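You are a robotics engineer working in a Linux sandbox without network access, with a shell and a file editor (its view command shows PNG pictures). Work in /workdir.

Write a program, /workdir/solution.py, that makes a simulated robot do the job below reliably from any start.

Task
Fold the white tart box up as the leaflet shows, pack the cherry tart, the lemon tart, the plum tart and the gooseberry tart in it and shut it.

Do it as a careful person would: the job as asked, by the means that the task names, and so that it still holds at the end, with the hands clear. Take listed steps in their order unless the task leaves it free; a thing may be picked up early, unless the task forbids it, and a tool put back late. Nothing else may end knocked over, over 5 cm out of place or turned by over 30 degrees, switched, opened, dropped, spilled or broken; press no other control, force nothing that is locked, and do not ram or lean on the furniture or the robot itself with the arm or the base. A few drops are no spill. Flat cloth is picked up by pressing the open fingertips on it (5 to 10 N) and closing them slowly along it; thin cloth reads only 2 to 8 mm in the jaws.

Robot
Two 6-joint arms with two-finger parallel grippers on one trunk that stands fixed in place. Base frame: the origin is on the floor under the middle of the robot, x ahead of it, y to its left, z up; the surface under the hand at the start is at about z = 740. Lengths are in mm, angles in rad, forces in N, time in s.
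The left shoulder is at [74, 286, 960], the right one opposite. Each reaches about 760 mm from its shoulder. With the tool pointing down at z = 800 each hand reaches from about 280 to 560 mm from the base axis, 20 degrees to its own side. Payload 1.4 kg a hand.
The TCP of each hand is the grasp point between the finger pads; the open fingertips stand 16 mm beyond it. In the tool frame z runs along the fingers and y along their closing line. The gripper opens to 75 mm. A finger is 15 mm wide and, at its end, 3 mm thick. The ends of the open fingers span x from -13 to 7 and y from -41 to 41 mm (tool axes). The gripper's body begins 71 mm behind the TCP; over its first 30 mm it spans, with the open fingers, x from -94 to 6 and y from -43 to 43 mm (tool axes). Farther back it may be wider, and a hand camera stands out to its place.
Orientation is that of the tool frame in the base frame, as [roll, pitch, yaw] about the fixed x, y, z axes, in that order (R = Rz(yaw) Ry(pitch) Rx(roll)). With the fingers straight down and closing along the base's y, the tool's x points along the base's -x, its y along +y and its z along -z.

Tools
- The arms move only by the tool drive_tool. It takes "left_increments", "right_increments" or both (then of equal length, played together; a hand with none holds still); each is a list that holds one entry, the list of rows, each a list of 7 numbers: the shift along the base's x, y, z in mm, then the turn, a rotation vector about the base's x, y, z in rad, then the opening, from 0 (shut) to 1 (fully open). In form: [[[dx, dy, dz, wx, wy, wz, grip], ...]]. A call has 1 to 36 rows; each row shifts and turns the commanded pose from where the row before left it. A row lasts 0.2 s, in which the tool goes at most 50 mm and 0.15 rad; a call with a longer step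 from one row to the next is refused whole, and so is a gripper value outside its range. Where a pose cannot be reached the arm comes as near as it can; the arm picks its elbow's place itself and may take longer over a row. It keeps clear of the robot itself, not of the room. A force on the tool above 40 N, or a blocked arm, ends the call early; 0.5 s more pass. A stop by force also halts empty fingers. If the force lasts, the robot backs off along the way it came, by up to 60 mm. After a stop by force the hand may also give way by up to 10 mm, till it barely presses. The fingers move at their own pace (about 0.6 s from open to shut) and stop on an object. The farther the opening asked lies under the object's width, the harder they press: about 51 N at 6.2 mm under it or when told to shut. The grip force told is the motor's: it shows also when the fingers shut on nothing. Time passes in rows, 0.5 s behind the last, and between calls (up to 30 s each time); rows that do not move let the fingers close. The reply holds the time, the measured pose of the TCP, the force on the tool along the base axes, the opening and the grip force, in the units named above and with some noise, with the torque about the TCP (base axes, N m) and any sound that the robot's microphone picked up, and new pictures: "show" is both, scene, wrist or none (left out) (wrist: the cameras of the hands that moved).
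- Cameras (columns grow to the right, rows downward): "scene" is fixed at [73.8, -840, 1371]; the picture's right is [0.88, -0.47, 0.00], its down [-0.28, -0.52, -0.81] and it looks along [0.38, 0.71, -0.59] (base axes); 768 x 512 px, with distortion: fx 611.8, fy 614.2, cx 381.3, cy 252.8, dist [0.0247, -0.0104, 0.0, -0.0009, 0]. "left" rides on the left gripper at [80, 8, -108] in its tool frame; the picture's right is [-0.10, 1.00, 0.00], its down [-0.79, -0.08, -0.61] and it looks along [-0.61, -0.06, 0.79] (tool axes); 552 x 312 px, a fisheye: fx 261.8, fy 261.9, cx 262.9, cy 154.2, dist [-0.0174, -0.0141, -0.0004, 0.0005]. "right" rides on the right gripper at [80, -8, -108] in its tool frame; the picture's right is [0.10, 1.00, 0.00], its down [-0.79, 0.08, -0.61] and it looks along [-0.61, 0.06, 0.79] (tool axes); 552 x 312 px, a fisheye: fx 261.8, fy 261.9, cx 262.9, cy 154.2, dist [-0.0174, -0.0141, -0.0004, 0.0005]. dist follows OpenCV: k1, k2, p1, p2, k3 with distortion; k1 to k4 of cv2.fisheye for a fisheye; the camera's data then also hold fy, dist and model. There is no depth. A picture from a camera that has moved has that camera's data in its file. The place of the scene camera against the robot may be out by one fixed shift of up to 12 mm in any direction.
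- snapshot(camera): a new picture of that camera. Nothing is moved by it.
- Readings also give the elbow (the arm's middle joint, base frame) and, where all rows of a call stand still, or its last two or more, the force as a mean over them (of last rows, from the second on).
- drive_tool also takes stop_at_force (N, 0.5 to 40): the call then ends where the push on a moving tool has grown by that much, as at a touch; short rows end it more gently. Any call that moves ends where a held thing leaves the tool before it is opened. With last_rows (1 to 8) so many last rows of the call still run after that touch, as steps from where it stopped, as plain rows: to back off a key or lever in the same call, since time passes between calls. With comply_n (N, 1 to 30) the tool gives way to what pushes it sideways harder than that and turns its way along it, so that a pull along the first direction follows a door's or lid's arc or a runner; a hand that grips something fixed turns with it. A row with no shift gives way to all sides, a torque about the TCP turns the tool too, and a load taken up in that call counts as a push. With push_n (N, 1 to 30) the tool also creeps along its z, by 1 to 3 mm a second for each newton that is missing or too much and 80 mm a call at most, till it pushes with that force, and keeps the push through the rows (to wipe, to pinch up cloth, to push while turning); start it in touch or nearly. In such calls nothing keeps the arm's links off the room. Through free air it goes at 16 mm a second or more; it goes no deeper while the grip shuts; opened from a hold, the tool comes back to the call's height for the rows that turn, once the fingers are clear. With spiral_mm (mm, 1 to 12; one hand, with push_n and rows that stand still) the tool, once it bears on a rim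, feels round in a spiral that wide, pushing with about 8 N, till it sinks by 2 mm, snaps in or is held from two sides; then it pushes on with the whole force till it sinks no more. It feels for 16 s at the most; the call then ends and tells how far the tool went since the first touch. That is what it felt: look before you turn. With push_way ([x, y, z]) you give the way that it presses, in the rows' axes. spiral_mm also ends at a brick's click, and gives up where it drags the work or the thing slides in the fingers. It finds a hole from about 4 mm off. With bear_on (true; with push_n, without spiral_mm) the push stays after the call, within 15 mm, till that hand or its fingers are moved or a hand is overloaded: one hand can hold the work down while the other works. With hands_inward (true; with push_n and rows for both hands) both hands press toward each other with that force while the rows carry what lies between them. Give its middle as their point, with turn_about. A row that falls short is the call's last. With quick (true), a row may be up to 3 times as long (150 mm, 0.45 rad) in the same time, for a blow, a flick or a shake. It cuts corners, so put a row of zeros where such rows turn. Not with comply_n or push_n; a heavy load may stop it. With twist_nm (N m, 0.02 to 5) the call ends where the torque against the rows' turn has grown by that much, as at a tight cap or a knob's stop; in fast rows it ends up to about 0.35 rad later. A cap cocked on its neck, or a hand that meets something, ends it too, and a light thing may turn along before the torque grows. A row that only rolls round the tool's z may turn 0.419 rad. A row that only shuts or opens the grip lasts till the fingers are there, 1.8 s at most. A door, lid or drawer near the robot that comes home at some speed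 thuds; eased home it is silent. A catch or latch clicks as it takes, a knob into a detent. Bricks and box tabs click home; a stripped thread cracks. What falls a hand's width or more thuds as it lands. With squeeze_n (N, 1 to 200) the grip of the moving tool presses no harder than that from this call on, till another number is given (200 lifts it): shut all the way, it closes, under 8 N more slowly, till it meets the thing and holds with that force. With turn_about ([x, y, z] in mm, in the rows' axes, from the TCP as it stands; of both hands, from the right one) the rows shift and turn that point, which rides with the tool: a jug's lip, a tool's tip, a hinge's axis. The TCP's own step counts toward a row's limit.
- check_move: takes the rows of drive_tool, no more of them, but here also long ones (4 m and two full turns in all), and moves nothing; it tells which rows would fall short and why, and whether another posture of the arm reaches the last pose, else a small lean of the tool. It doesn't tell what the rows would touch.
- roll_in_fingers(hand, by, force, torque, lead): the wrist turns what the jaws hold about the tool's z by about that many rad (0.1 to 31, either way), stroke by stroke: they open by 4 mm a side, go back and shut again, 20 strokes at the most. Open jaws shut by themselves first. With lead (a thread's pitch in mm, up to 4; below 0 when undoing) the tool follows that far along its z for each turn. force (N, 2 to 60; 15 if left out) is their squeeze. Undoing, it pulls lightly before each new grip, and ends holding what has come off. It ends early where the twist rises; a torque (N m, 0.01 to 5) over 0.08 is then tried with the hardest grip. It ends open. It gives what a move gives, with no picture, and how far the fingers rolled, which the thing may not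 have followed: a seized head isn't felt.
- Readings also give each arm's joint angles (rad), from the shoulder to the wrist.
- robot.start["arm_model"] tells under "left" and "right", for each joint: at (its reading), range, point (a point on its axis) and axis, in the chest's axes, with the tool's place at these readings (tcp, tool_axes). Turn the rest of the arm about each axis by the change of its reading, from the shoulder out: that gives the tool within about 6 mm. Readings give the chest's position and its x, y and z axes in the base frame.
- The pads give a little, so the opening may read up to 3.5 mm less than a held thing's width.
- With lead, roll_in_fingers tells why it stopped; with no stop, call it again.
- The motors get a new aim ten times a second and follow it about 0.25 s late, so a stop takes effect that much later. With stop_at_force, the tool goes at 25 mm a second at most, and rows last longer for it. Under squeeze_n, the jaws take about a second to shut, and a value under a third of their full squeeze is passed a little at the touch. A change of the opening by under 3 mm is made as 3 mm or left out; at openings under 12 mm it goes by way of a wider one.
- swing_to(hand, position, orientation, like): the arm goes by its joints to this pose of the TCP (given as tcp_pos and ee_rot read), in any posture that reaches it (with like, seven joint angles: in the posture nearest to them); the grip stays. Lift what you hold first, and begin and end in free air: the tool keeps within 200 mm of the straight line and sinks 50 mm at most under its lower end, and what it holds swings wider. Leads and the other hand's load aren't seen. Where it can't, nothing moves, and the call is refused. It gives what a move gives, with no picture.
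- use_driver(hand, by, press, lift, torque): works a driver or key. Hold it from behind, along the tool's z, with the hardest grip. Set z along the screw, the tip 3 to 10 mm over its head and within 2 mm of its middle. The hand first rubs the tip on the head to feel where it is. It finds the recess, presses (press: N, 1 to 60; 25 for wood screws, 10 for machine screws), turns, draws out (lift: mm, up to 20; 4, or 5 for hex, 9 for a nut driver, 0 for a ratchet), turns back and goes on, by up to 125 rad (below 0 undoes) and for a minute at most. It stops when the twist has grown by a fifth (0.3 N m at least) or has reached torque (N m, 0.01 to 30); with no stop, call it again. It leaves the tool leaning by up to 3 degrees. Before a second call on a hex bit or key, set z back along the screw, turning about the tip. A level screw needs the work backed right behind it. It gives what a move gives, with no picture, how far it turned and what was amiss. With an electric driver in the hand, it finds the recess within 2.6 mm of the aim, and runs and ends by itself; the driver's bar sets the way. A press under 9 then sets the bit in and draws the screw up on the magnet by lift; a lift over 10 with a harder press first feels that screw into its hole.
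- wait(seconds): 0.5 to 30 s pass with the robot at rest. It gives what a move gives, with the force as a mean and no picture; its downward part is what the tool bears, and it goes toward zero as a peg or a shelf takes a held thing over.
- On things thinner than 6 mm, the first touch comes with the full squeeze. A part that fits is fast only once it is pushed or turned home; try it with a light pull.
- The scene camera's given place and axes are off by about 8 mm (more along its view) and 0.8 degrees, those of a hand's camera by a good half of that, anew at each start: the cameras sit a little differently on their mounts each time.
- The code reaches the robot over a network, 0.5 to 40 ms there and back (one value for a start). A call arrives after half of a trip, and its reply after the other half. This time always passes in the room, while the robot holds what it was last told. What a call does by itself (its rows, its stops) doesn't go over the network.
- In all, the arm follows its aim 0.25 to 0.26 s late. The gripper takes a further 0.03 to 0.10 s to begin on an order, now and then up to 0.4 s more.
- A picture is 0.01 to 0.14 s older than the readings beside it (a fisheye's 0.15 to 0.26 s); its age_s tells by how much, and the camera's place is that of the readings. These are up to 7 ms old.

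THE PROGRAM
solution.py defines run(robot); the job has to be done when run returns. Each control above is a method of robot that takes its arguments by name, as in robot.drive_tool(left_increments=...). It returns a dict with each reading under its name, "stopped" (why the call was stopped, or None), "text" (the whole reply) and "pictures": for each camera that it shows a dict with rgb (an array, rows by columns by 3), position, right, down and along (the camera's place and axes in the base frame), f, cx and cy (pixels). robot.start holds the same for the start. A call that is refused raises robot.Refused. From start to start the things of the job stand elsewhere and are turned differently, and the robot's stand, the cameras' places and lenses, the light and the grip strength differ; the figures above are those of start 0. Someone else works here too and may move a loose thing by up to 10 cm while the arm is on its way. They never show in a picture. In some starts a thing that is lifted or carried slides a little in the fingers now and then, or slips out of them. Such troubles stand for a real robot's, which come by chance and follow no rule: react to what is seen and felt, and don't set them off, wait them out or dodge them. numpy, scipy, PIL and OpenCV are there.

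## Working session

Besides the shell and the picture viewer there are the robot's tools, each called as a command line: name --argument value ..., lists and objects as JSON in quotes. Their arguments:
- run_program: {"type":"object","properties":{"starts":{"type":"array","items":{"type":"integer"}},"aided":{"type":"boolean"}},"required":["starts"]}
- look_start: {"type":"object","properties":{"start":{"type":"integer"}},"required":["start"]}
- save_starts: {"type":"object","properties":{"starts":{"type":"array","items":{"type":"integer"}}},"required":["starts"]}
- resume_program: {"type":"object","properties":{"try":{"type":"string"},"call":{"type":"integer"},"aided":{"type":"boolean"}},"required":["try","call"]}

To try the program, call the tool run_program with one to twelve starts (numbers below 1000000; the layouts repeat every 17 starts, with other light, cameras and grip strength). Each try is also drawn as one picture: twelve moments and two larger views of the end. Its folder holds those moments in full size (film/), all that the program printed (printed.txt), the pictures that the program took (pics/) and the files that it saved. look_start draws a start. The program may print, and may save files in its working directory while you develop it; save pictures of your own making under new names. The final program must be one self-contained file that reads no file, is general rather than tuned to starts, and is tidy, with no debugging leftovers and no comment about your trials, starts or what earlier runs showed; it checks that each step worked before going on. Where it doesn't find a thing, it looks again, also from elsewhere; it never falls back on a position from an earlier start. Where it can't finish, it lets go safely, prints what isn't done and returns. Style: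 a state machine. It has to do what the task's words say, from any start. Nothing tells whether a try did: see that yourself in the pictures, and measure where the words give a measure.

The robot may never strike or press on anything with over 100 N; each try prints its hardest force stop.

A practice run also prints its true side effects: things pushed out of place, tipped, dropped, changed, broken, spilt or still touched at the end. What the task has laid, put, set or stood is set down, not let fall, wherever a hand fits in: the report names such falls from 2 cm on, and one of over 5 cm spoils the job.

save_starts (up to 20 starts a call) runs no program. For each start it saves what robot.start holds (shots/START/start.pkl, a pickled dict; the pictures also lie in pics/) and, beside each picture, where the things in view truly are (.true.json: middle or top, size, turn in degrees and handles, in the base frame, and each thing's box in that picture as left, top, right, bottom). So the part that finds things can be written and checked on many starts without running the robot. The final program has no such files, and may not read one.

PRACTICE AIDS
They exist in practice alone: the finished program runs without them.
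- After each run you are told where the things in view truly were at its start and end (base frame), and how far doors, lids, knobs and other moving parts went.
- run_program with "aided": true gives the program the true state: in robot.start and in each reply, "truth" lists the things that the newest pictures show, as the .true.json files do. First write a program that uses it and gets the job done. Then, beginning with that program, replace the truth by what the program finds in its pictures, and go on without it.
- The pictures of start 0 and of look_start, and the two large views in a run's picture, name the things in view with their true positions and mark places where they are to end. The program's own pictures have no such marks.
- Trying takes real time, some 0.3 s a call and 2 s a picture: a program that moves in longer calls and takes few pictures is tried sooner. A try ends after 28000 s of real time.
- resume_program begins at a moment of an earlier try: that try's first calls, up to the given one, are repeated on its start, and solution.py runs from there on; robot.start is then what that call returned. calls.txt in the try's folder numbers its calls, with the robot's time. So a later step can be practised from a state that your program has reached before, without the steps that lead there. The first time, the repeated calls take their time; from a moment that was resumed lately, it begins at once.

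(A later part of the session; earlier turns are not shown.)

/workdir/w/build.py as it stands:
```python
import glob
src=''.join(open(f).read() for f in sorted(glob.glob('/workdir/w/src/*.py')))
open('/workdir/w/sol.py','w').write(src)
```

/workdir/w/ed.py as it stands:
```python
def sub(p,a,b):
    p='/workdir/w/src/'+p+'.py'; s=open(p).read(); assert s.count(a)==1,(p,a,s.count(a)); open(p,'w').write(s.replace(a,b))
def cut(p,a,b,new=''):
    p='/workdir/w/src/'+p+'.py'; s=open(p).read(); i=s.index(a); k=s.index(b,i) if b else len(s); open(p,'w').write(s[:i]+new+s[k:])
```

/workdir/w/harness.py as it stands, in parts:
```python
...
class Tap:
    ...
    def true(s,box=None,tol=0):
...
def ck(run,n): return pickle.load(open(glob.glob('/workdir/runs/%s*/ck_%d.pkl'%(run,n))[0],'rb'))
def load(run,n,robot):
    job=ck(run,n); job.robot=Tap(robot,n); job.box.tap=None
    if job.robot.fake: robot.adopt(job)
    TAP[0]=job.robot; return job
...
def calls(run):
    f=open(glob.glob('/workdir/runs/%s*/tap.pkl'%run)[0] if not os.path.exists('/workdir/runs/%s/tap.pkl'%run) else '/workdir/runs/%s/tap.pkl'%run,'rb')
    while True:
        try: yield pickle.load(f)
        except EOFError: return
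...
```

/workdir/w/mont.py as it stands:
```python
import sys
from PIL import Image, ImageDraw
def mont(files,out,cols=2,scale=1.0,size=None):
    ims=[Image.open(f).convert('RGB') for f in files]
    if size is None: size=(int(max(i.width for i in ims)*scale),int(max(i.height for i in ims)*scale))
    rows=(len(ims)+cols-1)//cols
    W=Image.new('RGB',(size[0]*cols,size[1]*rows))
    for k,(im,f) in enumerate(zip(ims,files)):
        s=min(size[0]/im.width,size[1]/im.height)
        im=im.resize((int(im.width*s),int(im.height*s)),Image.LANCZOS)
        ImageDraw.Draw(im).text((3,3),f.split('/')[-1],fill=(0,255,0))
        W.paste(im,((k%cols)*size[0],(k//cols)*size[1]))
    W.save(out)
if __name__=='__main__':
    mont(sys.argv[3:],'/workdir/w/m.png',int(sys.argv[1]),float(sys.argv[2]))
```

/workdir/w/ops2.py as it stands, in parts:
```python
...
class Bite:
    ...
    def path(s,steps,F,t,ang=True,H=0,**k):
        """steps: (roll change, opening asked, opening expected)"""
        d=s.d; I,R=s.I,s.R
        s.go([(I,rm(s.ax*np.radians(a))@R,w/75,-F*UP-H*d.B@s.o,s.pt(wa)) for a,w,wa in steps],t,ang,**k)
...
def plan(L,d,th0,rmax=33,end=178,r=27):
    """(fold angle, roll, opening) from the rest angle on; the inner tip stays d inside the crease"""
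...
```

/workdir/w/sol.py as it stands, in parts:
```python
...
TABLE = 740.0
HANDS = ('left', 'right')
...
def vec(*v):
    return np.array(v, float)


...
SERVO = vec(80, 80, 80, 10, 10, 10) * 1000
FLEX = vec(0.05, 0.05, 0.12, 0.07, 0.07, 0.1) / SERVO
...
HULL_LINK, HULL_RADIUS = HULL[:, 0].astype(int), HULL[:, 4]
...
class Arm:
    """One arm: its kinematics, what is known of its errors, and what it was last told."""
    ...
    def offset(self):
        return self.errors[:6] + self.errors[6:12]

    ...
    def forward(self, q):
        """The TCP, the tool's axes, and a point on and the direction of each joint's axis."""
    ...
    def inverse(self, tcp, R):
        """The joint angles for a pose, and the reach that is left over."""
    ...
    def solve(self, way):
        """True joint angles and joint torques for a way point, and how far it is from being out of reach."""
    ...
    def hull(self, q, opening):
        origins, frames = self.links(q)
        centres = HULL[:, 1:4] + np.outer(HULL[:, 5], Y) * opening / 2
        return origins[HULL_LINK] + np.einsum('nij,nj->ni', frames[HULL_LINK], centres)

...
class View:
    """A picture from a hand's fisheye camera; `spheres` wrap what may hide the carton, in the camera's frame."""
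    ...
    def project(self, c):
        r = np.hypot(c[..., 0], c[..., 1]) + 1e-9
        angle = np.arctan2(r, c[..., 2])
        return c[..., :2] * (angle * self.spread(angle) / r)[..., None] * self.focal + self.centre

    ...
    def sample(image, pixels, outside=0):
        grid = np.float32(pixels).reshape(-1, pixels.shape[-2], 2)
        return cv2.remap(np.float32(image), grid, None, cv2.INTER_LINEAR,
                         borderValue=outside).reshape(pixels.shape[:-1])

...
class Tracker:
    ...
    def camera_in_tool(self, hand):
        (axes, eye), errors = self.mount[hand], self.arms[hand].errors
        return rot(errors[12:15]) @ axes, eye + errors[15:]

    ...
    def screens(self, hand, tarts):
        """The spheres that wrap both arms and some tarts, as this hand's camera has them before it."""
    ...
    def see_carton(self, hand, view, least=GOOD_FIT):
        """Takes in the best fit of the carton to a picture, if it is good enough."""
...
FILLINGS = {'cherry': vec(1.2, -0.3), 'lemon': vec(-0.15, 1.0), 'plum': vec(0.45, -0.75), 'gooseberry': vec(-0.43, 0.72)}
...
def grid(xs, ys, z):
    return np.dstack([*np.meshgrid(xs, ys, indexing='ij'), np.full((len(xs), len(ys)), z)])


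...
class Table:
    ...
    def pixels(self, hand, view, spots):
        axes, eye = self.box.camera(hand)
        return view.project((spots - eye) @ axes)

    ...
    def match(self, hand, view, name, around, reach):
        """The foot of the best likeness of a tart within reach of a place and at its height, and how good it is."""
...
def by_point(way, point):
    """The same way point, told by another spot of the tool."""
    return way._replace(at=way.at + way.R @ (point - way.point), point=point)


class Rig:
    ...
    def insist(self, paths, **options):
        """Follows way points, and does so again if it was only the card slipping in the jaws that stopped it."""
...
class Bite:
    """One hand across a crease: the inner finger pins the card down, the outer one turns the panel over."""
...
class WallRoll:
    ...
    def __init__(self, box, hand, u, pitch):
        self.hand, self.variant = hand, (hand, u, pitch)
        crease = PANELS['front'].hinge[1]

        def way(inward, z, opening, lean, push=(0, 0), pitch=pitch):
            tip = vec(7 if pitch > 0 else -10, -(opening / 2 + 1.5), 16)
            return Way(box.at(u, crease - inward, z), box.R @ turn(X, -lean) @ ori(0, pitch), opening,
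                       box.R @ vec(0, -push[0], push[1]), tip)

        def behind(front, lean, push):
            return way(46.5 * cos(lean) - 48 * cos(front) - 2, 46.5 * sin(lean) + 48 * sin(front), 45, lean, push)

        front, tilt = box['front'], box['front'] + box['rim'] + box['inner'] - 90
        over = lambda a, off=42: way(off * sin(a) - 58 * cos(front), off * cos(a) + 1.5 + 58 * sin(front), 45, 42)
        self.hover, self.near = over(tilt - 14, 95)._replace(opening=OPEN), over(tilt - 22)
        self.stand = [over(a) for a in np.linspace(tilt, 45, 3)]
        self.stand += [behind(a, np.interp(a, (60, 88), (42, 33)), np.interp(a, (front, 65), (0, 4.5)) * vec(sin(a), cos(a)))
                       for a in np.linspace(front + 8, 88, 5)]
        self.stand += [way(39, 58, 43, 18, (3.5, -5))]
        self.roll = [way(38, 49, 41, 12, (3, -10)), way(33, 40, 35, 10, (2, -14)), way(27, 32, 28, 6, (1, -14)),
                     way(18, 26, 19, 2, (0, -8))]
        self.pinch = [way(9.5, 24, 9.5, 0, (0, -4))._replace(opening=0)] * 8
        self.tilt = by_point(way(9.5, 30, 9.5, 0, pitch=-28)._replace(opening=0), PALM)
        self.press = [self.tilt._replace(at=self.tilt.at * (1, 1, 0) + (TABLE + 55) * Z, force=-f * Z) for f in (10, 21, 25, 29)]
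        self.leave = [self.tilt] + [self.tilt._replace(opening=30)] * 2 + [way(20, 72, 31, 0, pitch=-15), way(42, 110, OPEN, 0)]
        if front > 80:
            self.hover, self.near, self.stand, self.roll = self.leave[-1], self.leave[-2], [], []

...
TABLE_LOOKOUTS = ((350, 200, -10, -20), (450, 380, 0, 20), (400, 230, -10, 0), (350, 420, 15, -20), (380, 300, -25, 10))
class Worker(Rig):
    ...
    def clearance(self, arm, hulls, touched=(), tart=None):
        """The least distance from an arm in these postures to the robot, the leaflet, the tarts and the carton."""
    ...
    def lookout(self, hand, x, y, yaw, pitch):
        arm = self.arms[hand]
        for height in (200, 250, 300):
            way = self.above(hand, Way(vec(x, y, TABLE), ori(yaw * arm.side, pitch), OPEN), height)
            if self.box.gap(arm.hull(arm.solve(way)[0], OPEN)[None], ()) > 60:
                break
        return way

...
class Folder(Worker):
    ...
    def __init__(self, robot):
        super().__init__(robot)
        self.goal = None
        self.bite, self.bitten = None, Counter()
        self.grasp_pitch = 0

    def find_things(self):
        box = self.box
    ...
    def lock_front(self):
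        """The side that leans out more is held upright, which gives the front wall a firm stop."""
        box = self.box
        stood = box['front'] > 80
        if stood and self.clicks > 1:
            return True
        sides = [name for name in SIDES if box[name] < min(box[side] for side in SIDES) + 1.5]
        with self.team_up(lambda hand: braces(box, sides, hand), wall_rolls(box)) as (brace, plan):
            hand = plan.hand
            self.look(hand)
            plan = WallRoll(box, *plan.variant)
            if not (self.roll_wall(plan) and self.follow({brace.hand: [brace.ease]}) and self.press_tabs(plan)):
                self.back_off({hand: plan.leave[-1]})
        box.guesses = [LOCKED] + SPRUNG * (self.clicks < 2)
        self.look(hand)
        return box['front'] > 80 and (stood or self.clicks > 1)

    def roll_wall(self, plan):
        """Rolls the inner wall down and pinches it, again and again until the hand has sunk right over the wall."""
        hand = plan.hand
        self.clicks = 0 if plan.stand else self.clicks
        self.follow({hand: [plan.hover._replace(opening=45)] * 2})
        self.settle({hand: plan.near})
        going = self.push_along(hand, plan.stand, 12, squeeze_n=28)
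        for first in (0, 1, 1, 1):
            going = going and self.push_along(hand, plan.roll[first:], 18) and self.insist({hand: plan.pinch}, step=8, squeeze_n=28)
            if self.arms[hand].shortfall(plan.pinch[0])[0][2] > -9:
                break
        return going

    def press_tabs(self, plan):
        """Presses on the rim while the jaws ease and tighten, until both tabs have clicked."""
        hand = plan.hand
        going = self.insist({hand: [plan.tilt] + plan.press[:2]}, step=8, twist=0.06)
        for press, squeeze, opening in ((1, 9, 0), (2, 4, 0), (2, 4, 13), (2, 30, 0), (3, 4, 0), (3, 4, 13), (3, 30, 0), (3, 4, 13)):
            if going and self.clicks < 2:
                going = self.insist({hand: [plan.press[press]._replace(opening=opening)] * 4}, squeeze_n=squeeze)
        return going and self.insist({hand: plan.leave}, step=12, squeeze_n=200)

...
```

```bash
cd /workdir/w; cat > /tmp/e.py <<'EOF'
import sys; sys.path.insert(0,'/workdir/w')
from ed import *
cut('f_steps','''        going = self.insist({hand: [plan.tilt] + plan.press[:2]}''','''        return going and self.insist({hand: plan.leave}''','''        going = self.insist({hand: plan.tilt}, step=8, twist=0.06)
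        for way in plan.press:
            if going and self.clicks < 2:
                going = self.insist({hand: [way] * 4})
''')
sub('f_steps','''while the jaws ease and tighten''','''while the jaws part and shut by turns''')
cut('d_plan','''        self.tilt = by_point(way(9.5, 30''','''        if front > 80:''','''        tilted = by_point(way(9.5, 30, 9.5, 0, pitch=-28)._replace(opening=0), PALM)
        press = lambda force, opening: Way(tilted.at * (1, 1, 0) + (TABLE + 55) * Z, tilted.R, opening, -force * Z, PALM)
        self.tilt = [tilted, press(10, 0), press(21, 0)]
        self.press = [press(force, opening) for force in (27, 29, 31) for opening in (0, 13)]
        self.leave = [tilted._replace(opening=opening) for opening in (13, 30, 30)]
        self.leave += [way(20, 72, 31, 0, pitch=-15), way(42, 110, OPEN, 0)]
''')
sub('f_steps','''        stood = box['front'] > 80
        if stood and self.clicks > 1:
            return True
''','''        if self.locked():
            return True
''')
sub('f_steps','''        return box['front'] > 80 and (stood or self.clicks > 1)
''','''        return self.locked()

    def locked(self):
        """The front wall stands by itself, and its tabs have clicked or will go no deeper."""
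        return self.box['front'] > 80 and (self.clicks > 1 or self.presses > 2)
''')
sub('f_steps','''        self.clicks = 0 if plan.stand else self.clicks
''','''        if plan.stand:
            self.clicks = self.presses = 0
''')
sub('f_steps','''        going = self.insist({hand: plan.tilt}''','''        self.presses += 1
        going = self.insist({hand: plan.tilt}''')
sub('f_steps','''        self.grasp_pitch = 0

''','''        self.presses = 0
        self.grasp_pitch = 0

''')
EOF
python3 /tmp/e.py; head -30 /workdir/runs/080_start6/log.txt | cut -c1-260; echo; cut -c1-200 /workdir/runs/080_start8/log.txt | head -30; echo; awk '/^#6[5-9][0-9] |^#7[0-2][0-9] /{p=1} p{print}' /workdir/runs/080_start3/log.txt | head -30 | cut -c1-230
```

```text
#0 t0 find the things
    #5 l q0.78 (347 41 y-6) d(-7 -8 -0.6)
    #5 r q0.86 (347 41 y-6) d(+0 -4 +1.4)
    #12 r q0.79 (347 41 y-6) d(+2 +1 +0.9)
    #16 r q0.89 (347 41 y-6) d(+3 +2 +0.7)
    #23 l q0.83 (347 41 y-6) d(-0 +4 +1.2)
    #27 l q0.80 (347 41 y-6) d(+1 +4 +1.0)
    #47 find_tarts  c(345 312)d(-5 +6) l(480 320)d(-2 +6) g(438 -395)d(+4 +5) p(288 -348)d(+4 +8)
#47 t60 raise a side
    goal [358.   5. 740.] edge 170.0 in way ['plum']
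    room 21 far side(left,60,180,5,38)
    #51 l q0.75 (347 41 y-6) d(+2 +3 +0.9)
#59 t84 raise a side
    #61 l q0.75 (347 41 y-6) d(+2 +3 +1.0) FS=11/13
#68 t100 raise a side
    #70 l q0.71 (344 41 y-5) d(+1 +3 +0.4) FS=29/30
#76 t142 raise a side
    #78 l q0.74 (342 40 y-5) d(+2 +3 +0.6) FS=80/79
#78 t143 bring the carton within reach
    room 40 (plum,right,-62,5,75) (plum,right,-36,5,75)
    #85 spot_tart  c(345 312)d(-5 +6) l(480 320)d(-2 +6) g(438 -395)d(+4 +5) p(288 -348)d(+5 +6)
    #90 spot_tart  c(345 312)d(-5 +6) l(480 320)d(-2 +6) g(438 -395)d(+4 +5) p(287 -346)d(+4 +8)
    grip [-5.3 -0.3  0.2] w45.0
    #110 spot_tart  c(345 312)d(-5 +6) l(480 320)d(-2 +6) g(438 -395)d(+4 +5) p(349 -516)d(+13 +6)
#110 t183 bring the carton within reach
    room 40 (far side,left,15,180,30)
    #117 l q0.56 (342 40 y-5) d(+2 +4 +0.6)
    #126 l q0.59 (355 2 y-1) d(+6 +2 +1.0)
#126 t206 raise the far side
#126 t206 raise the near side

#0 t0 find the things
    #5 l q0.77 (357 -26 y-30) d(-2 +2 -0.5)
    #5 r q0.85 (357 -26 y-30) d(+3 +3 +0.1)
    #12 r q0.67 (357 -26 y-30) d(+5 +3 +0.9)
    #16 r q0.80 (357 -26 y-30) d(+4 +3 +0.5)
    #23 l q0.83 (357 -26 y-30) d(-2 +9 +1.7)
    #27 l q0.75 (357 -26 y-30) d(-1 +8 +1.5)
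    #52 find_tarts  l(502 200)d(-10 +19) p(330 -402)d(+10 +6) g(410 -342)d(+8 +8)
#52 t67 find the tarts
    goal [358.   5. 740.] edge 170.0 in way ['lemon', 'gooseberry']
    #77 find_tarts  l(502 202)d(-10 +22) g(415 -340)d(+13 +10) p(332 -400)d(+12 +9)
#77 t93 find the tarts
    goal [358.   5. 740.] edge 170.0 in way ['gooseberry']
    #102 find_tarts  l(502 195)d(-10 +14) g(412 -340)d(+10 +10) p(332 -402)d(+12 +6)
#102 t119 find the tarts
    goal [358.   5. 740.] edge 170.0 in way ['lemon', 'gooseberry']
    #127 find_tarts  l(502 200)d(-10 +19) p(328 -408)d(+8 +2) g(410 -345)d(+8 +5)
#127 t146 find the tarts
    goal [358.   5. 740.] edge 170.0 in way ['lemon', 'gooseberry']
    #152 find_tarts  l(502 195)d(-10 +14) g(410 -340)d(+8 +10) p(328 -405)d(+8 +4)
#152 t171 find the tarts
    goal [358.   5. 740.] edge 170.0 in way ['lemon', 'gooseberry']
    #177 find_tarts  l(502 195)d(-10 +14) g(412 -340)d(+10 +10) p(332 -402)d(+12 +6)
#177 t197 find the tarts
    goal [358.   5. 740.] edge 170.0 in way ['lemon', 'gooseberry']
    #202 find_tarts  l(502 192)d(-10 +12) p(330 -402)d(+10 +6) g(412 -338)d(+10 +12)
#202 t223 find the tarts
    goal [358.   5. 740.] edge 170.0 in way ['lemon', 'gooseberry']
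    #227 find_tarts  l(502 195)d(-10 +14) g(410 -340)d(+8 +10) p(332 -400)d(+12 +9)
#227 t249 find the tarts

#658 t1378 pack the tarts
    room 19 (plum,right,-26,5,75) (plum,right,132,5,64)
    #665 spot_tart  c(318 288)d(-8 +14) p(395 -453)d(+20 +7) L(415 29)d(+1 +14)in(27 23 z12) G(355 35)d(+2 +13)in(-34 25 z12)
    #670 spot_tart  c(318 288)d(-8 +14) p(394 -450)d(+19 +10) L(415 29)d(+1 +14)in(27 23 z12) G(355 35)d(+2 +13)in(-34 25 z12)
    #681 r FAIL0.45 (385 -6 y-5) d(+2 +14 +1.6) li=14/0!
    #681 r FAIL0.44 (385 -6 y-5) d(+1 +4 -2.4) li=14/0!
    UPSET in look < set_down < move_tart < pack
#682 t1414 find the carton again
    #687 l q0.74 (385 -6 y-5) d(+2 +16 +2.4) li=14/2!
    #687 r q0.53 (385 -6 y-5) d(+3 +16 +2.0) li=14/1!
#687 t1421 put the tart down
    room 19 (plum,right,132,5,64)
    #691 r q0.49 (385 -6 y-5) d(+2 +15 +2.1) li=14/3!
    grip [-3.  0.  0.] w45.2
    #693 >>  right hand out of reach, approached as far as the arm can: row 1 (row 1: the arm would meet the other arm; short by 12.0 mm and 0.0 rad)
    #694 >>  right hand out of reach, approached as far as the arm can: row 1 (row 1: the arm would meet the other arm; short by 26.0 mm and 0.017 rad)
    #695 >>  right hand out of reach, approached as far as the arm can: row 1 (row 1: the arm would meet the other arm; short by 10.0 mm and 0.017 rad)
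    #696 >>  right hand out of reach, approached as far as the arm can: row 1 (row 1: the arm would meet the other arm; short by 32.0 mm and 0.017 rad) | heard: thud
    #697 >>  right hand out of reach, approached as far as the arm can: row 1 (row 1: the arm would meet the other arm; short by 16.0 mm and 0.017 rad)
    #704 l q0.67 (385 -6 y-5) d(+2 +15 +1.9)
    #704 count_packed  c(318 288)d(-8 +14) L(415 31)d(+1 +16)in(27 23 z12) P(418 -34)d(+4 +16)in(33 -41 z12) G(355 37)d(+2 +15)in(-34 25 z12)
#704 t1445 pack the tarts
    room 18 (cherry,left,-3,5,75) (cherry,left,42,5,64)
    #708 spot_tart  c(320 290)d(-6 +16) L(415 31)d(+1 +16)in(27 23 z12) P(418 -34)d(+4 +16)in(33 -41 z12) G(355 37)d(+2 +15)in(-34 25 z12)
    #711 spot_tart  c(322 288)d(-4 +14) L(415 31)d(+1 +16)in(27 23 z12) P(418 -34)d(+4 +16)in(33 -41 z12) G(355 37)d(+2 +15)in(-34 25 z12)
    #719 l FAIL0.48 (385 -6 y-5) d(+2 +15 +1.9) li=14/3!
    #719 l FAIL0.45 (385 -6 y-5) d(+12 +15 +1.9) li=14/3!
    UPSET in look < set_down < move_tart < pack
#720 t1468 find the carton again
    #725 l q0.73 (385 -6 y-5) d(+3 +19 +2.9) li=14/4!
```

```bash
cd /workdir/w; sed -n 30,44p /workdir/runs/080_start6/log.txt | cut -c1-260; ls /workdir/runs/080_start8/pics | grep png | head -24 | tr '\n' ' '; python3 - <<'EOF'
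import sys; sys.path.insert(0,'/workdir/w')
from harness import *
fs=sorted(glob.glob('/workdir/runs/080_start8/look_*.pkl'),key=lambda f:int(f.split('_')[-1][:-4])); ims=[]
j=ck('080_start8',52)
for f in fs:
    n,h,box,pic,T,fr=pickle.load(open(f,'rb'))
    if h!='left' or n<28 or n>77: continue
    v=View(pic,box.screens(h,[])); j.table.box=box; c=vec(*T['cherry tart']['centre']) if 'cherry tart' in T else vec(227,286,750)
    px=j.table.pixels(h,v,c[None])[0]; foot,s=j.table.match(h,v,'cherry',vec(480,0,TABLE),620)
    print(n,px.round(),foot.round(),round(s,2),'cherry tart' in fr)
    im=pic['rgb'][...,::-1].copy(); cv2.circle(im,tuple(int(x) for x in px),22,(0,255,0),1); ims.append(cv2.resize(im,None,fx=.7,fy=.7))
ims+=[ims[0]*0]*(-len(ims)%3)
cv2.imwrite('m.png',np.vstack([np.hstack(ims[i:i+3]) for i in range(0,len(ims),3)]))
EOF
```

```text
#126 t206 raise the near side
    room 25 near side(left,60,180,5,38)
    #130 l q0.79 (355 2 y-1) d(+5 +4 +0.6)
    #133 >>  left hand out of reach, approached as far as the arm can: row 9 (row 9: the arm would meet the robot's body; short by 4.0 mm and 0.0 rad)
#136 t220 raise the near side
    #138 l q0.72 (355 2 y-1) d(+4 +5 +0.6)
    #141 >>  left hand out of reach, approached as far as the arm can: row 9 (row 9: the arm would meet the robot's body; short by 3.0 mm and 0.0 rad)
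#146 t231 raise the near side
    #148 l q0.69 (355 2 y-1) d(+5 +6 +0.7)
    #152 >>  left hand out of reach, approached as far as the arm can: row 9 (row 9: the arm would meet the robot's body; short by 4.0 mm and 0.0 rad)
#156 t241 raise the near side
    #158 l q0.70 (355 2 y-1) d(+4 +6 +0.9)
    #164 >>  left hand out of reach, approached as far as the arm can: row 11 (row 11: the arm would meet the robot's body; short by 4.0 mm and 0.0 rad)
#168 t254 raise the near side
    #170 l q0.71 (355 2 y-1) d(+3 +5 +0.5)
000_left.png 000_right.png 000_scene.png 004_left.png 005_right.png 015_right.png 019_right.png 029_left.png 033_left.png 038_left.png 039_right.png 044_left.png 045_right.png 050_left.png 051_right.png 056_left.png 057_right.png 062_left.png 063_right.png 068_left.png 069_right.png 074_left.png 075_right.png 080_left.png 31 [317. -22.] [165. -88. 740.] 0.0 True
36 [ 141. -144.] [-170. -650.  740.] 0.0 True
41 [273. -85.] [368. 625. 740.] 0.0 True
46 [179. -17.] [-170. -650.  740.] 0.0 True
51 [180. -66.] [462. 635. 740.] 0.0 True
56 [316.   5.] [215. 292. 740.] 0.25 True
61 [ 176. -175.] [-170. -650.  740.] 0.0 True
66 [291. -77.] [-170. -650.  740.] 0.0 True
71 [196. -64.] [-170. -650.  740.] 0.0 True
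76 [184. -76.] [-170. -650.  740.] 0.0 True
```

View /workdir/w/m.png

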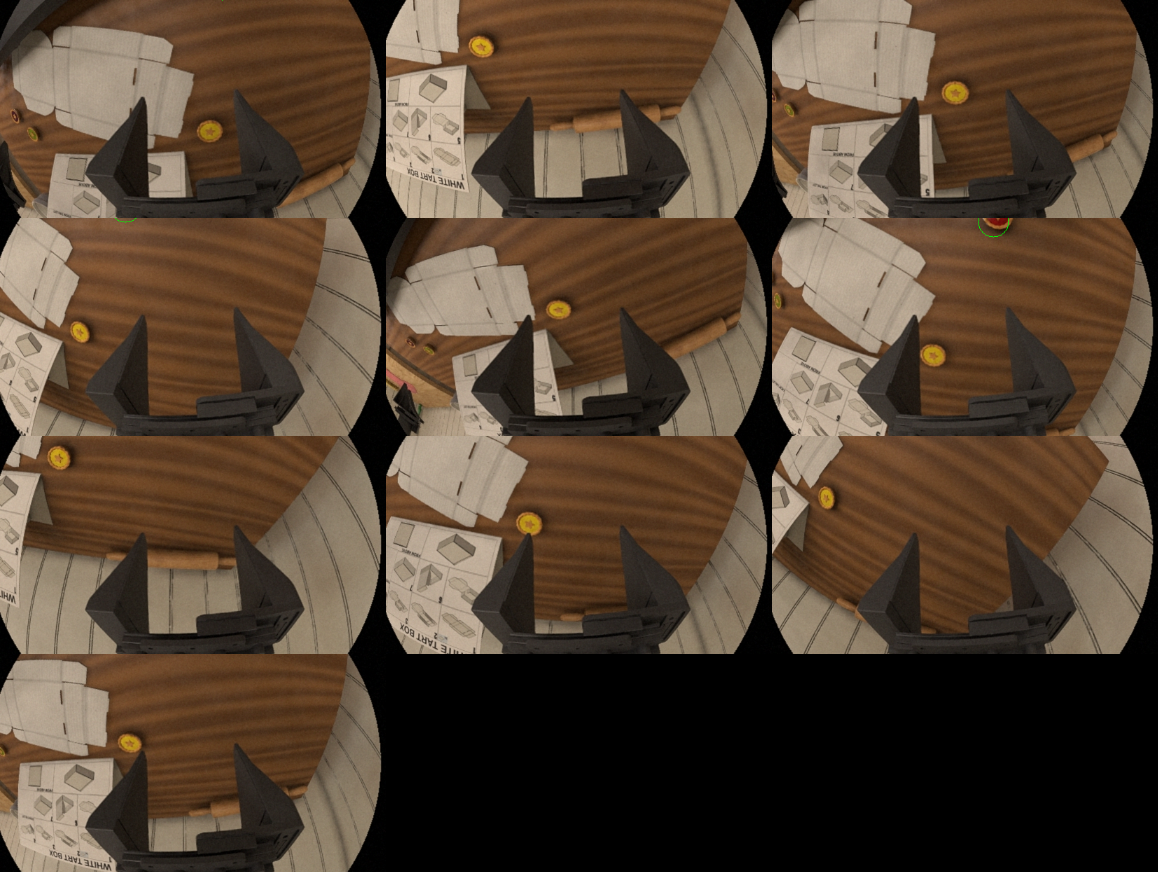

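```bash
cd /workdir/w; cat > /tmp/t.py <<'EOF'
import sys; sys.path.insert(0,'/workdir/w')
from harness import *
import json
P=[]
for s in range(17):
    T={}
    for c in ('scene','left','right'):
        for t in json.load(open(f'/workdir/shots/{s}/pics/000_{c}.true.json'))['things']: T[t['name']]=t
    P+=[T[n+' tart']['centre'][:2] for n in FILLINGS if n+' tart' in T]
P=np.array(P); print(P[np.argsort(P[:,0])][:8].tolist(),P.min(0),P.max(0),np.abs(P[:,1]).min())
j=ck('080_start8',52); n,h,box,pic,T,fr=pickle.load(open('/workdir/runs/080_start8/look_31.pkl','rb')); v=View(pic,box.screens(h,[]))
arm=j.arms['left']; G=grid(np.arange(160,721,20),np.arange(0,621,20),757)
def cover(l):
    w=j.lookout('left',*l); q,_,room=arm.solve(w); tcp,R=arm.forward(q)[:2]; axes,eye=j.box.camera_in_tool('left'); axes,eye=R@axes,tcp+R@eye
    ok=np.ones(G.shape[:2],bool)
    for d in (X,-X,Y,-Y): ok&=v.sample(v.hidden,v.project((G+24*d-eye)@axes),1)<0.1
    d=G-eye; ok&=(-d[...,2]/np.linalg.norm(d,axis=2)>0.55)
    return ok,room,j.clearance(arm,arm.hull(q,75)[None]),w.at
tot=np.zeros(G.shape[:2],int)
for l in TABLE_LOOKOUTS: c=cover(l); tot+=c[0]; print(l,c[0].sum(),round(c[1]),round(c[2]),c[3])
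show=lambda t:print('\n'.join('%3d '%x+''.join(str(min(k,9)) if k else '.' for k in r) for x,r in list(zip(G[:,0,0],t))[::2]))
show(tot)
C={}
for l in itertools.product((230,260,290,320),(200,260,320,380,440),(-60,-40,-20,0,20,40,60),(-35,-20,0)):
    c=cover(l)
    if c[1]>8 and c[2]>35: C[l]=c
for k in range(2):
    best=sorted(C,key=lambda l:-(C[l][0]&(tot==0)&(G[...,0]<330)).sum())[:4]; print([(l,(C[l][0]&(tot==0)).sum(),round(C[l][1]),round(C[l][2])) for l in best]); tot+=C[best[0]][0]
    show(tot)
EOF
python3 /tmp/t.py
```

```text
[[227.0, 286.0], [277.0, 249.0], [283.0, -355.0], [290.0, 438.0], [306.0, 267.0], [307.0, 273.0], [320.0, -409.0], [322.0, -435.0]] [ 227. -520.] [722. 492.] 164.0
(350, 200, -10, -20) 496 14 173 [350. 200. 940.]
(450, 380, 0, 20) 341 52 190 [450. 380. 940.]
(400, 230, -10, 0) 461 48 182 [400. 230. 940.]
(350, 420, 15, -20) 483 10 180 [350. 420. 940.]
(380, 300, -25, 10) 450 52 147 [380. 300. 940.]
160 ................................
200 211............................1
240 22222221..................111111
280 33332222232222111111111111111111
320 33333444333332222222222222222221
360 34444444444443332222222222222222
400 44333334444443444443333332222233
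440 33343455555543333333444443222222
480 34432344455544433445555555544444
520 22233333555544322334555555554444
560 12233355555532221134555555554444
600 .1124555555433111134445555554443
640 ..123455543332111112344555544321
680 .1111333233222.111122343444411..
720 .1111111111111.11111221.1.......
[((260, 200, 0, -20), np.int64(145), 19, 116), ((260, 260, 0, -20), np.int64(145), 19, 93), ((260, 320, 0, -20), np.int64(148), 19, 89), ((260, 380, 0, -20), np.int64(145), 19, 107)]
160 11111111111111111111111111111111
200 32211111111111111111111111111112
240 33333332111111111111111111222222
280 44443233343333122222222222222222
320 44433444444442222333333333333332
360 34444445555553332223333333333333
400 44333345555553444443334443333344
440 33344566666654333333444554333333
480 34432355566644433445555556655555
520 22233344666544322334555555665554
560 12233355555532221134555555554444
600 .1124555555433111134445556554443
640 ..123455543332111112344565544321
680 .1111333233222.111122343444411..
720 .1111111111111.11111221.1.......
[((230, 200, -60, -35), np.int64(4), 10, 81), ((230, 200, -60, -20), np.int64(4), 25, 84), ((230, 200, -60, 0), np.int64(1), 52, 51), ((230, 200, -40, -35), np.int64(0), 13, 88)]
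160 11111111122222222111111111111111
200 32211111222222222211111111111112
240 33444443222222222221111111222222
280 55554344454444233333322222222222
320 45544555554442333444443333333332
360 34445555555554443334444433333333
400 44333345555554555554445554333344
440 33344566666665444444555665443333
480 34432355566655544556666667766655
520 22233344666655433445666666776665
560 12233355556643332245666666665544
600 .1124555566544222245556667664443
640 ..233555554443222223455675544321
680 .11113332343331222233443444411..
720 .1111111222222111111221.1.......
```

```bash
cd /workdir/w; cat > /tmp/t.py <<'EOF'
import sys; sys.path.insert(0,'/workdir/w')
from harness import *
n,h,box,pic,T,fr=pickle.load(open('/workdir/runs/080_start6/look_130.pkl','rb')); box.see_carton(h,View(pic,box.screens(h,[])))
p=Bite(box,'near side','left',60,180,5,38); a=box.arms['left']; print(box.origin,box.yaw,a.offset.round(3))
np.set_printoptions(precision=3)
for w in [p.near]+p.land+p.work:
    q,t,r=a.solve(w); out=[]
    for qq in (q,q+t/SERVO,q-a.offset+(FLEX+1/SERVO)*t):
        H=a.hull(qq,w.opening); pl=np.hypot(np.maximum(H[:,0]-155,0),np.maximum(np.abs(H[:,2]-850)-15,0))-HULL_RADIUS; i=pl.argmin(); out.append('%d:%.0f %s'%(i,pl[i],H[i].round()))
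    print(round(r),*out,sep=' | ')
for n,name,k,r in calls('080_start6'):
    if n in (132,133): print(n,len(k['left_increments'][0]),r['left_tcp_pos'],r['left_joint angles'],r['left_force'])
EOF
python3 /tmp/t.py
```

```text
[360.2   6.2 740. ] -0.37287846732462404 [-0. -0.  0. -0. -0. -0.]
52 | 5:25 [186.  89. 838.] | 5:25 [186.  89. 838.] | 5:22 [183.  86. 839.]
52 | 5:25 [186.  89. 832.] | 5:25 [186.  89. 832.] | 5:22 [183.  86. 833.]
48 | 5:26 [186.  89. 827.] | 5:28 [186.  91. 822.] | 5:25 [183.  88. 823.]
32 | 5:26 [186.  89. 827.] | 5:33 [177. 102. 803.] | 5:31 [173. 100. 802.]
32 | 5:32 [192.  88. 828.] | 5:37 [183. 101. 803.] | 6:34 [192.  44. 815.]
32 | 5:32 [192.  88. 828.] | 5:37 [183. 101. 803.] | 6:34 [192.  44. 815.]
32 | 5:32 [193.  88. 829.] | 5:37 [184. 101. 803.] | 6:35 [193.  44. 815.]
32 | 5:35 [195.  88. 829.] | 6:39 [198.  46. 817.] | 6:36 [194.  44. 816.]
32 | 5:35 [196.  88. 831.] | 5:40 [189.  99. 804.] | 6:37 [196.  43. 816.]
32 | 5:38 [199.  87. 832.] | 6:42 [202.  45. 818.] | 6:38 [198.  43. 817.]
32 | 5:39 [200.  87. 833.] | 6:43 [204.  45. 819.] | 6:40 [199.  42. 817.]
32 | 5:40 [201.  87. 834.] | 5:44 [196.  98. 806.] | 6:41 [201.  42. 818.]
32 | 5:41 [202.  87. 835.] | 5:42 [194. 100. 808.] | 5:39 [191.  98. 807.]
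31 | 5:48 [209.  87. 842.] | 5:48 [204.  98. 812.] | 5:45 [200.  96. 811.]
30 | 5:56 [217.  87. 849.] | 5:56 [214.  96. 815.] | 5:53 [210.  94. 814.]
29 | 5:65 [226.  87. 855.] | 5:66 [225.  94. 817.] | 5:63 [221.  92. 815.]
27 | 5:74 [235.  87. 860.] | 5:77 [236.  93. 817.] | 5:74 [233.  90. 816.]
26 | 3:82 [249.  44. 830.] | 5:88 [247.  91. 817.] | 5:85 [244.  88. 815.]
25 | 3:85 [252.  43. 831.] | 5:92 [251.  91. 816.] | 5:89 [248.  87. 814.]
132 2 [255.9, 65.5, 768.3] [0.981, 0.473, 0.0, 2.159, 0.415, 1.578, -0.782] [0.9, 0.0, 1.1]
133 13 [254.9, 65.5, 759.4] [0.976, 0.499, 0.0, 2.166, 0.386, 1.562, -0.792] [0.1, 0.5, 19.8]
```

```bash
cd /workdir/w; grep -l "coll.pkl" *.py; grep -rh "meet the robot's body" /workdir/runs/0[6-8]*/log.txt | sed 's/.*>> *//' | sort | uniq -c | sort -rn | head -5; grep -l "meet the robot's body" /workdir/runs/0[6-8]*/log.txt; python3 - <<'EOF'
import pickle,numpy as np
d=pickle.load(open('/workdir/w/coll.pkl','rb')); print(type(d),len(d)); print(d[0] if isinstance(d,list) else list(d)[:5])
EOF
cat fitc3.py | head -40
```

```text
fitc.py
fitc2.py
fitc3.py
geo.py
      4 left hand out of reach, approached as far as the arm can: row 9 (row 9: the arm would meet the robot's body; short by 3.0 mm and 0.0 rad)
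      4 left hand out of reach, approached as far as the arm can: row 8 (row 8: the arm would meet the robot's body; short by 3.0 mm and 0.0 rad)
      2 left hand out of reach, approached as far as the arm can: row 9 (row 9: the arm would meet the robot's body; short by 4.0 mm and 0.0 rad)
      2 left hand out of reach, approached as far as the arm can: row 8 (row 8: the arm would meet the robot's body; short by 4.0 mm and 0.0 rad)
      2 left hand out of reach, approached as far as the arm can: row 11 (row 11: the arm would meet the robot's body; short by 4.0 mm and 0.0 rad)
/workdir/runs/080_start6/log.txt
<class 'list'> 2899
{'kind': 'body', 'g': 1, 'h': 'right', 'A': (array([231.45226799, -56.6341192 , 826.81490846]), array([[-0.45157601, -0.85855348,  0.24282717],
       [-0.8921247 ,  0.43871133, -0.10791617],
       [-0.01387923, -0.26536447, -0.96404827]]), array([[ 6.00000000e+01, -2.99800000e+02,  9.19200000e+02],
       [ 6.90021894e+01, -2.81936053e+02,  9.60100000e+02],
       [ 1.16360233e+02, -1.87523205e+02,  1.20208578e+03],
       [ 2.10398911e+02, -2.91194017e-01,  1.06170359e+03],
       [ 2.28613981e+02,  3.58561259e+01,  9.88260328e+02],
       [ 2.19482335e+02, -3.25749746e+00,  9.53682336e+02]]), array([[ 0.00000000e+00,  0.00000000e+00,  1.00000000e+00],
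       [-8.93592153e-01,  4.48879788e-01,  0.00000000e+00],
       [-8.93592153e-01,  4.48879788e-01, -5.86391856e-18],
       [-8.93592153e-01,  4.48879788e-01,  1.84173746e-17],
       [-4.48841390e-01, -8.93515714e-01, -1.30796249e-02],
       [ 2.42864792e-01, -1.07886308e-01, -9.64042135e-01]]), np.float64(0.020901023458556853)), 'w': ("robot's body", np.float64(0.9911114072140307), np.float64(1.0), np.float64(337.5112430322516))}
exec(open('src/a_arm.py').read())
import geo,pickle
np.set_printoptions(precision=1,suppress=True)
D=pickle.load(open('coll.pkl','rb')); AR={h:Arm(h,geo.ST) for h in HANDS}
A=[d for d in D if d['kind']=='arm' and d['A'][4]<1 and d['B'][4]<1]; print(len(A))
def pack(k):
    f=[]
    for d in A:
        a=AR[d['h'] if k=='A' else other(d['h'])]; f.append(a.links(a.inverse(*d[k][:2])[0]))
    return np.array([x[0] for x in f]),np.array([x[1] for x in f])
ta,Ra=pack('A'); tb,Rb=pack('B'); y=np.array([d['w'] is not None for d in A]); g=np.array([d['g'] for d in A])
S=[(0,-3,0,10,7,1),(0,-3,0,10,7,-1),(0,-5,8,-20,10,1),(0,-5,-8,-20,10,-1),(0,-5,18,-46,12,1),(0,-5,-18,-46,12,-1),
(0,-87,-25,-65,10,-1),(0,-87,27,-62,8,1),(0,8,-32,-71,9,-1),(0,8,32,-71,9,1),(0,-37,-51,-100,5,0),(0,-37,51,-100,5,0),(0,-90,35,-93,8,0),(0,-90,-35,-94,8,0),(0,-44,0,-90,25,0),
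(0,-43,0,-158,33,0),(0,89,0,-121,12,0),(0,29,2,-135,7,0),(1,70,0,0,30,0),(1,0,0,0,30,0),(2,0,0,0,50,0),(2,0,70,70,35,0),(3,0,0,-60,31,0),(3,0,0,-160,28,0)]
S=np.array(S,float); L=S[:,0].astype(int); C=S[:,1:4].copy(); r=S[:,4].copy(); fs=S[:,5]; free=(np.arange(len(S))>=6)*1.
def world(t,R):
    c=C[None]+np.zeros((len(g),1,1)); c[:,:,1]+=g[:,None]*fs*37.5
    return t[:,L]+np.einsum('nkij,nkj->nki',R[:,L],c)
mC=np.zeros_like(C); vC=mC+0; mr=r*0; vr=r*0; N=700
for it in range(N):
    a=world(ta,Ra); b=world(tb,Rb); dd=a[:,:,None]-b[:,None]; dist=np.linalg.norm(dd,axis=3); s=dist-r[:,None]-r[None]
    T=max(0.7,5*(1-it/400)); w=np.exp(-(s-s.min((1,2),keepdims=True))/T); w/=w.sum((1,2),keepdims=True); v=(w*s).sum((1,2))
    e=np.where(y,v,np.minimum(v,0)); ge=np.clip(e,-5,5); u=dd/dist[...,None]*(w*ge[:,None,None])[...,None]
    gC=(np.einsum('nkij,nki->nkj',Ra[:,L],u.sum(2))-np.einsum('nkij,nki->nkj',Rb[:,L],u.sum(1))).sum(0); gr=-((w.sum(2)+w.sum(1))*ge[:,None]).sum(0)
    lr=0.8*(1-it/(N+30)); mC=0.9*mC+0.1*gC; vC=0.99*vC+0.01*gC**2; mr=0.9*mr+0.1*gr; vr=0.99*vr+0.01*gr**2
    C-=lr*mC/(np.sqrt(vC)+5)*free[:,None]; r-=lr*mr/(np.sqrt(vr)+5)*free
    if it%350==0: print(it,np.percentile(v[y],[1,10,50,90,99]),np.percentile(v[~y],[0,1,10]))
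print(np.percentile(v[y],[1,10,50,90,99]),np.percentile(v[~y],[0,1,10]))
print(np.c_[L,C,r,fs,(w.sum(2)+w.sum(1))[y].sum(0)])
```

```bash
cd /workdir/w; ls /workdir/runs/080_start6/film; python3 mont.py 1 1.3 $(ls /workdir/runs/080_start6/film/*.png | sed -n 7p)
```

```text
00_0s.png
01_22s.png
02_40s.png
03_62s.png
04_84s.png
05_136s.png
06_165s.png
07_206s.png
08_242s.png
09_303s.png
10_355s.png
11_421s.png
```

View /workdir/w/m.png

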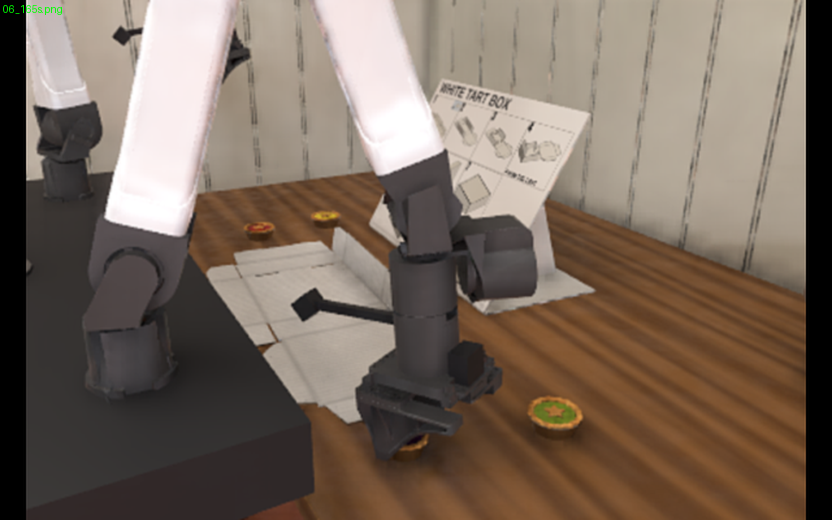

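```bash
cd /workdir/w; for d in /workdir/runs/07[5-9]*/ /workdir/runs/080*/; do [ -f $d/log.txt ] && grep -A1 "room [0-9]* near \(side\|wing\)(" $d/log.txt | tr '\n' ' ' | grep -o "near [a-z]*([^)]*) *#[0-9]* . q[0-9.]* ([^)]*) d([^)]*)" | awk -v d=$(basename $d) '{gsub(/[()]/," "); print d,$2,$3,$7+$10,$8+$11,$9}'; done | sort -k4 -n | head -14; grep -h goal /workdir/runs/080*/log.txt | awk '{print $2,$3,$6}' | uniq | tr '\n' ';'; python3 - <<'EOF'
import sys; sys.path.insert(0,'/workdir/w')
from harness import *
import geo
D=[d for d in pickle.load(open('coll.pkl','rb')) if d['kind']=='body']; AR={h:Arm(h,geo.ST) for h in HANDS}
H=np.array([AR[d['h']].hull(AR[d['h']].inverse(*d['A'][:2])[0],75*d['g']) for d in D]); y=np.array([d['w'] is not None for d in D]); print(len(D),y.sum())
for x0,z0,z1 in ((155,835,865),(155,800,865),(160,800,865),(160,835,865),(155,770,865)):
    g=(np.hypot(np.maximum(H[...,0]-x0,0),np.maximum(np.maximum(H[...,2]-z1,z0-H[...,2]),0))-HULL_RADIUS).min(1)
    print(x0,z0,np.percentile(g[y],[10,50,75,90,97]).round(),np.percentile(g[~y],[0,2,10]).round() if (~y).any() else '')
EOF
```

```text
080_start15 side left,60,0,-5,38 340 122 y-15
080_start6 side left,60,180,5,38 355 7 y-1
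079_start9 wing right,-258,180,5,38 363 15 y-2
079_start13 side left,60,180,5,38 366 29 y2
080_start1 side left,60,180,20,38 371 0 y1
080_start15 wing right,-258,180,5,38 375 18 y1
080_start2 side left,60,180,20,38 377 9 y1
080_start4 side left,60,180,20,38 377 27 y4
080_start0 side left,60,180,20,38 382 -13 y-1
080_start5 side right,-60,0,20,38 384 -7 y-2
080_start4 wing right,-258,180,5,38 385 34 y2
080_start3 wing right,-258,0,5,38 386 0 y-5
080_start1 wing right,-258,0,5,38 393 17 y-6
080_start10 side left,60,180,20,38 394 -30 y-1
[380. 5. 170.0;[380. 20. 212.0;[380. -10. 296.0;[380. 5. 260.0;[369. 5. 176.0;[380. 5. 170.0;[380. 5. 212.0;[380. 5. 266.0;[380. 5. 260.0;[358. 5. 170.0;1126 671
155 835 [-0.  8. 22. 67. 86.] [-15.  -2.   4.]
155 800 [-0.  8. 22. 67. 86.] [-15.  -2.   4.]
160 800 [-2.  4. 18. 65. 84.] [-15.  -3.   2.]
160 835 [-2.  4. 19. 65. 84.] [-15.  -3.   2.]
155 770 [-0.  8. 22. 67. 86.] [-15.  -2.   4.]
```

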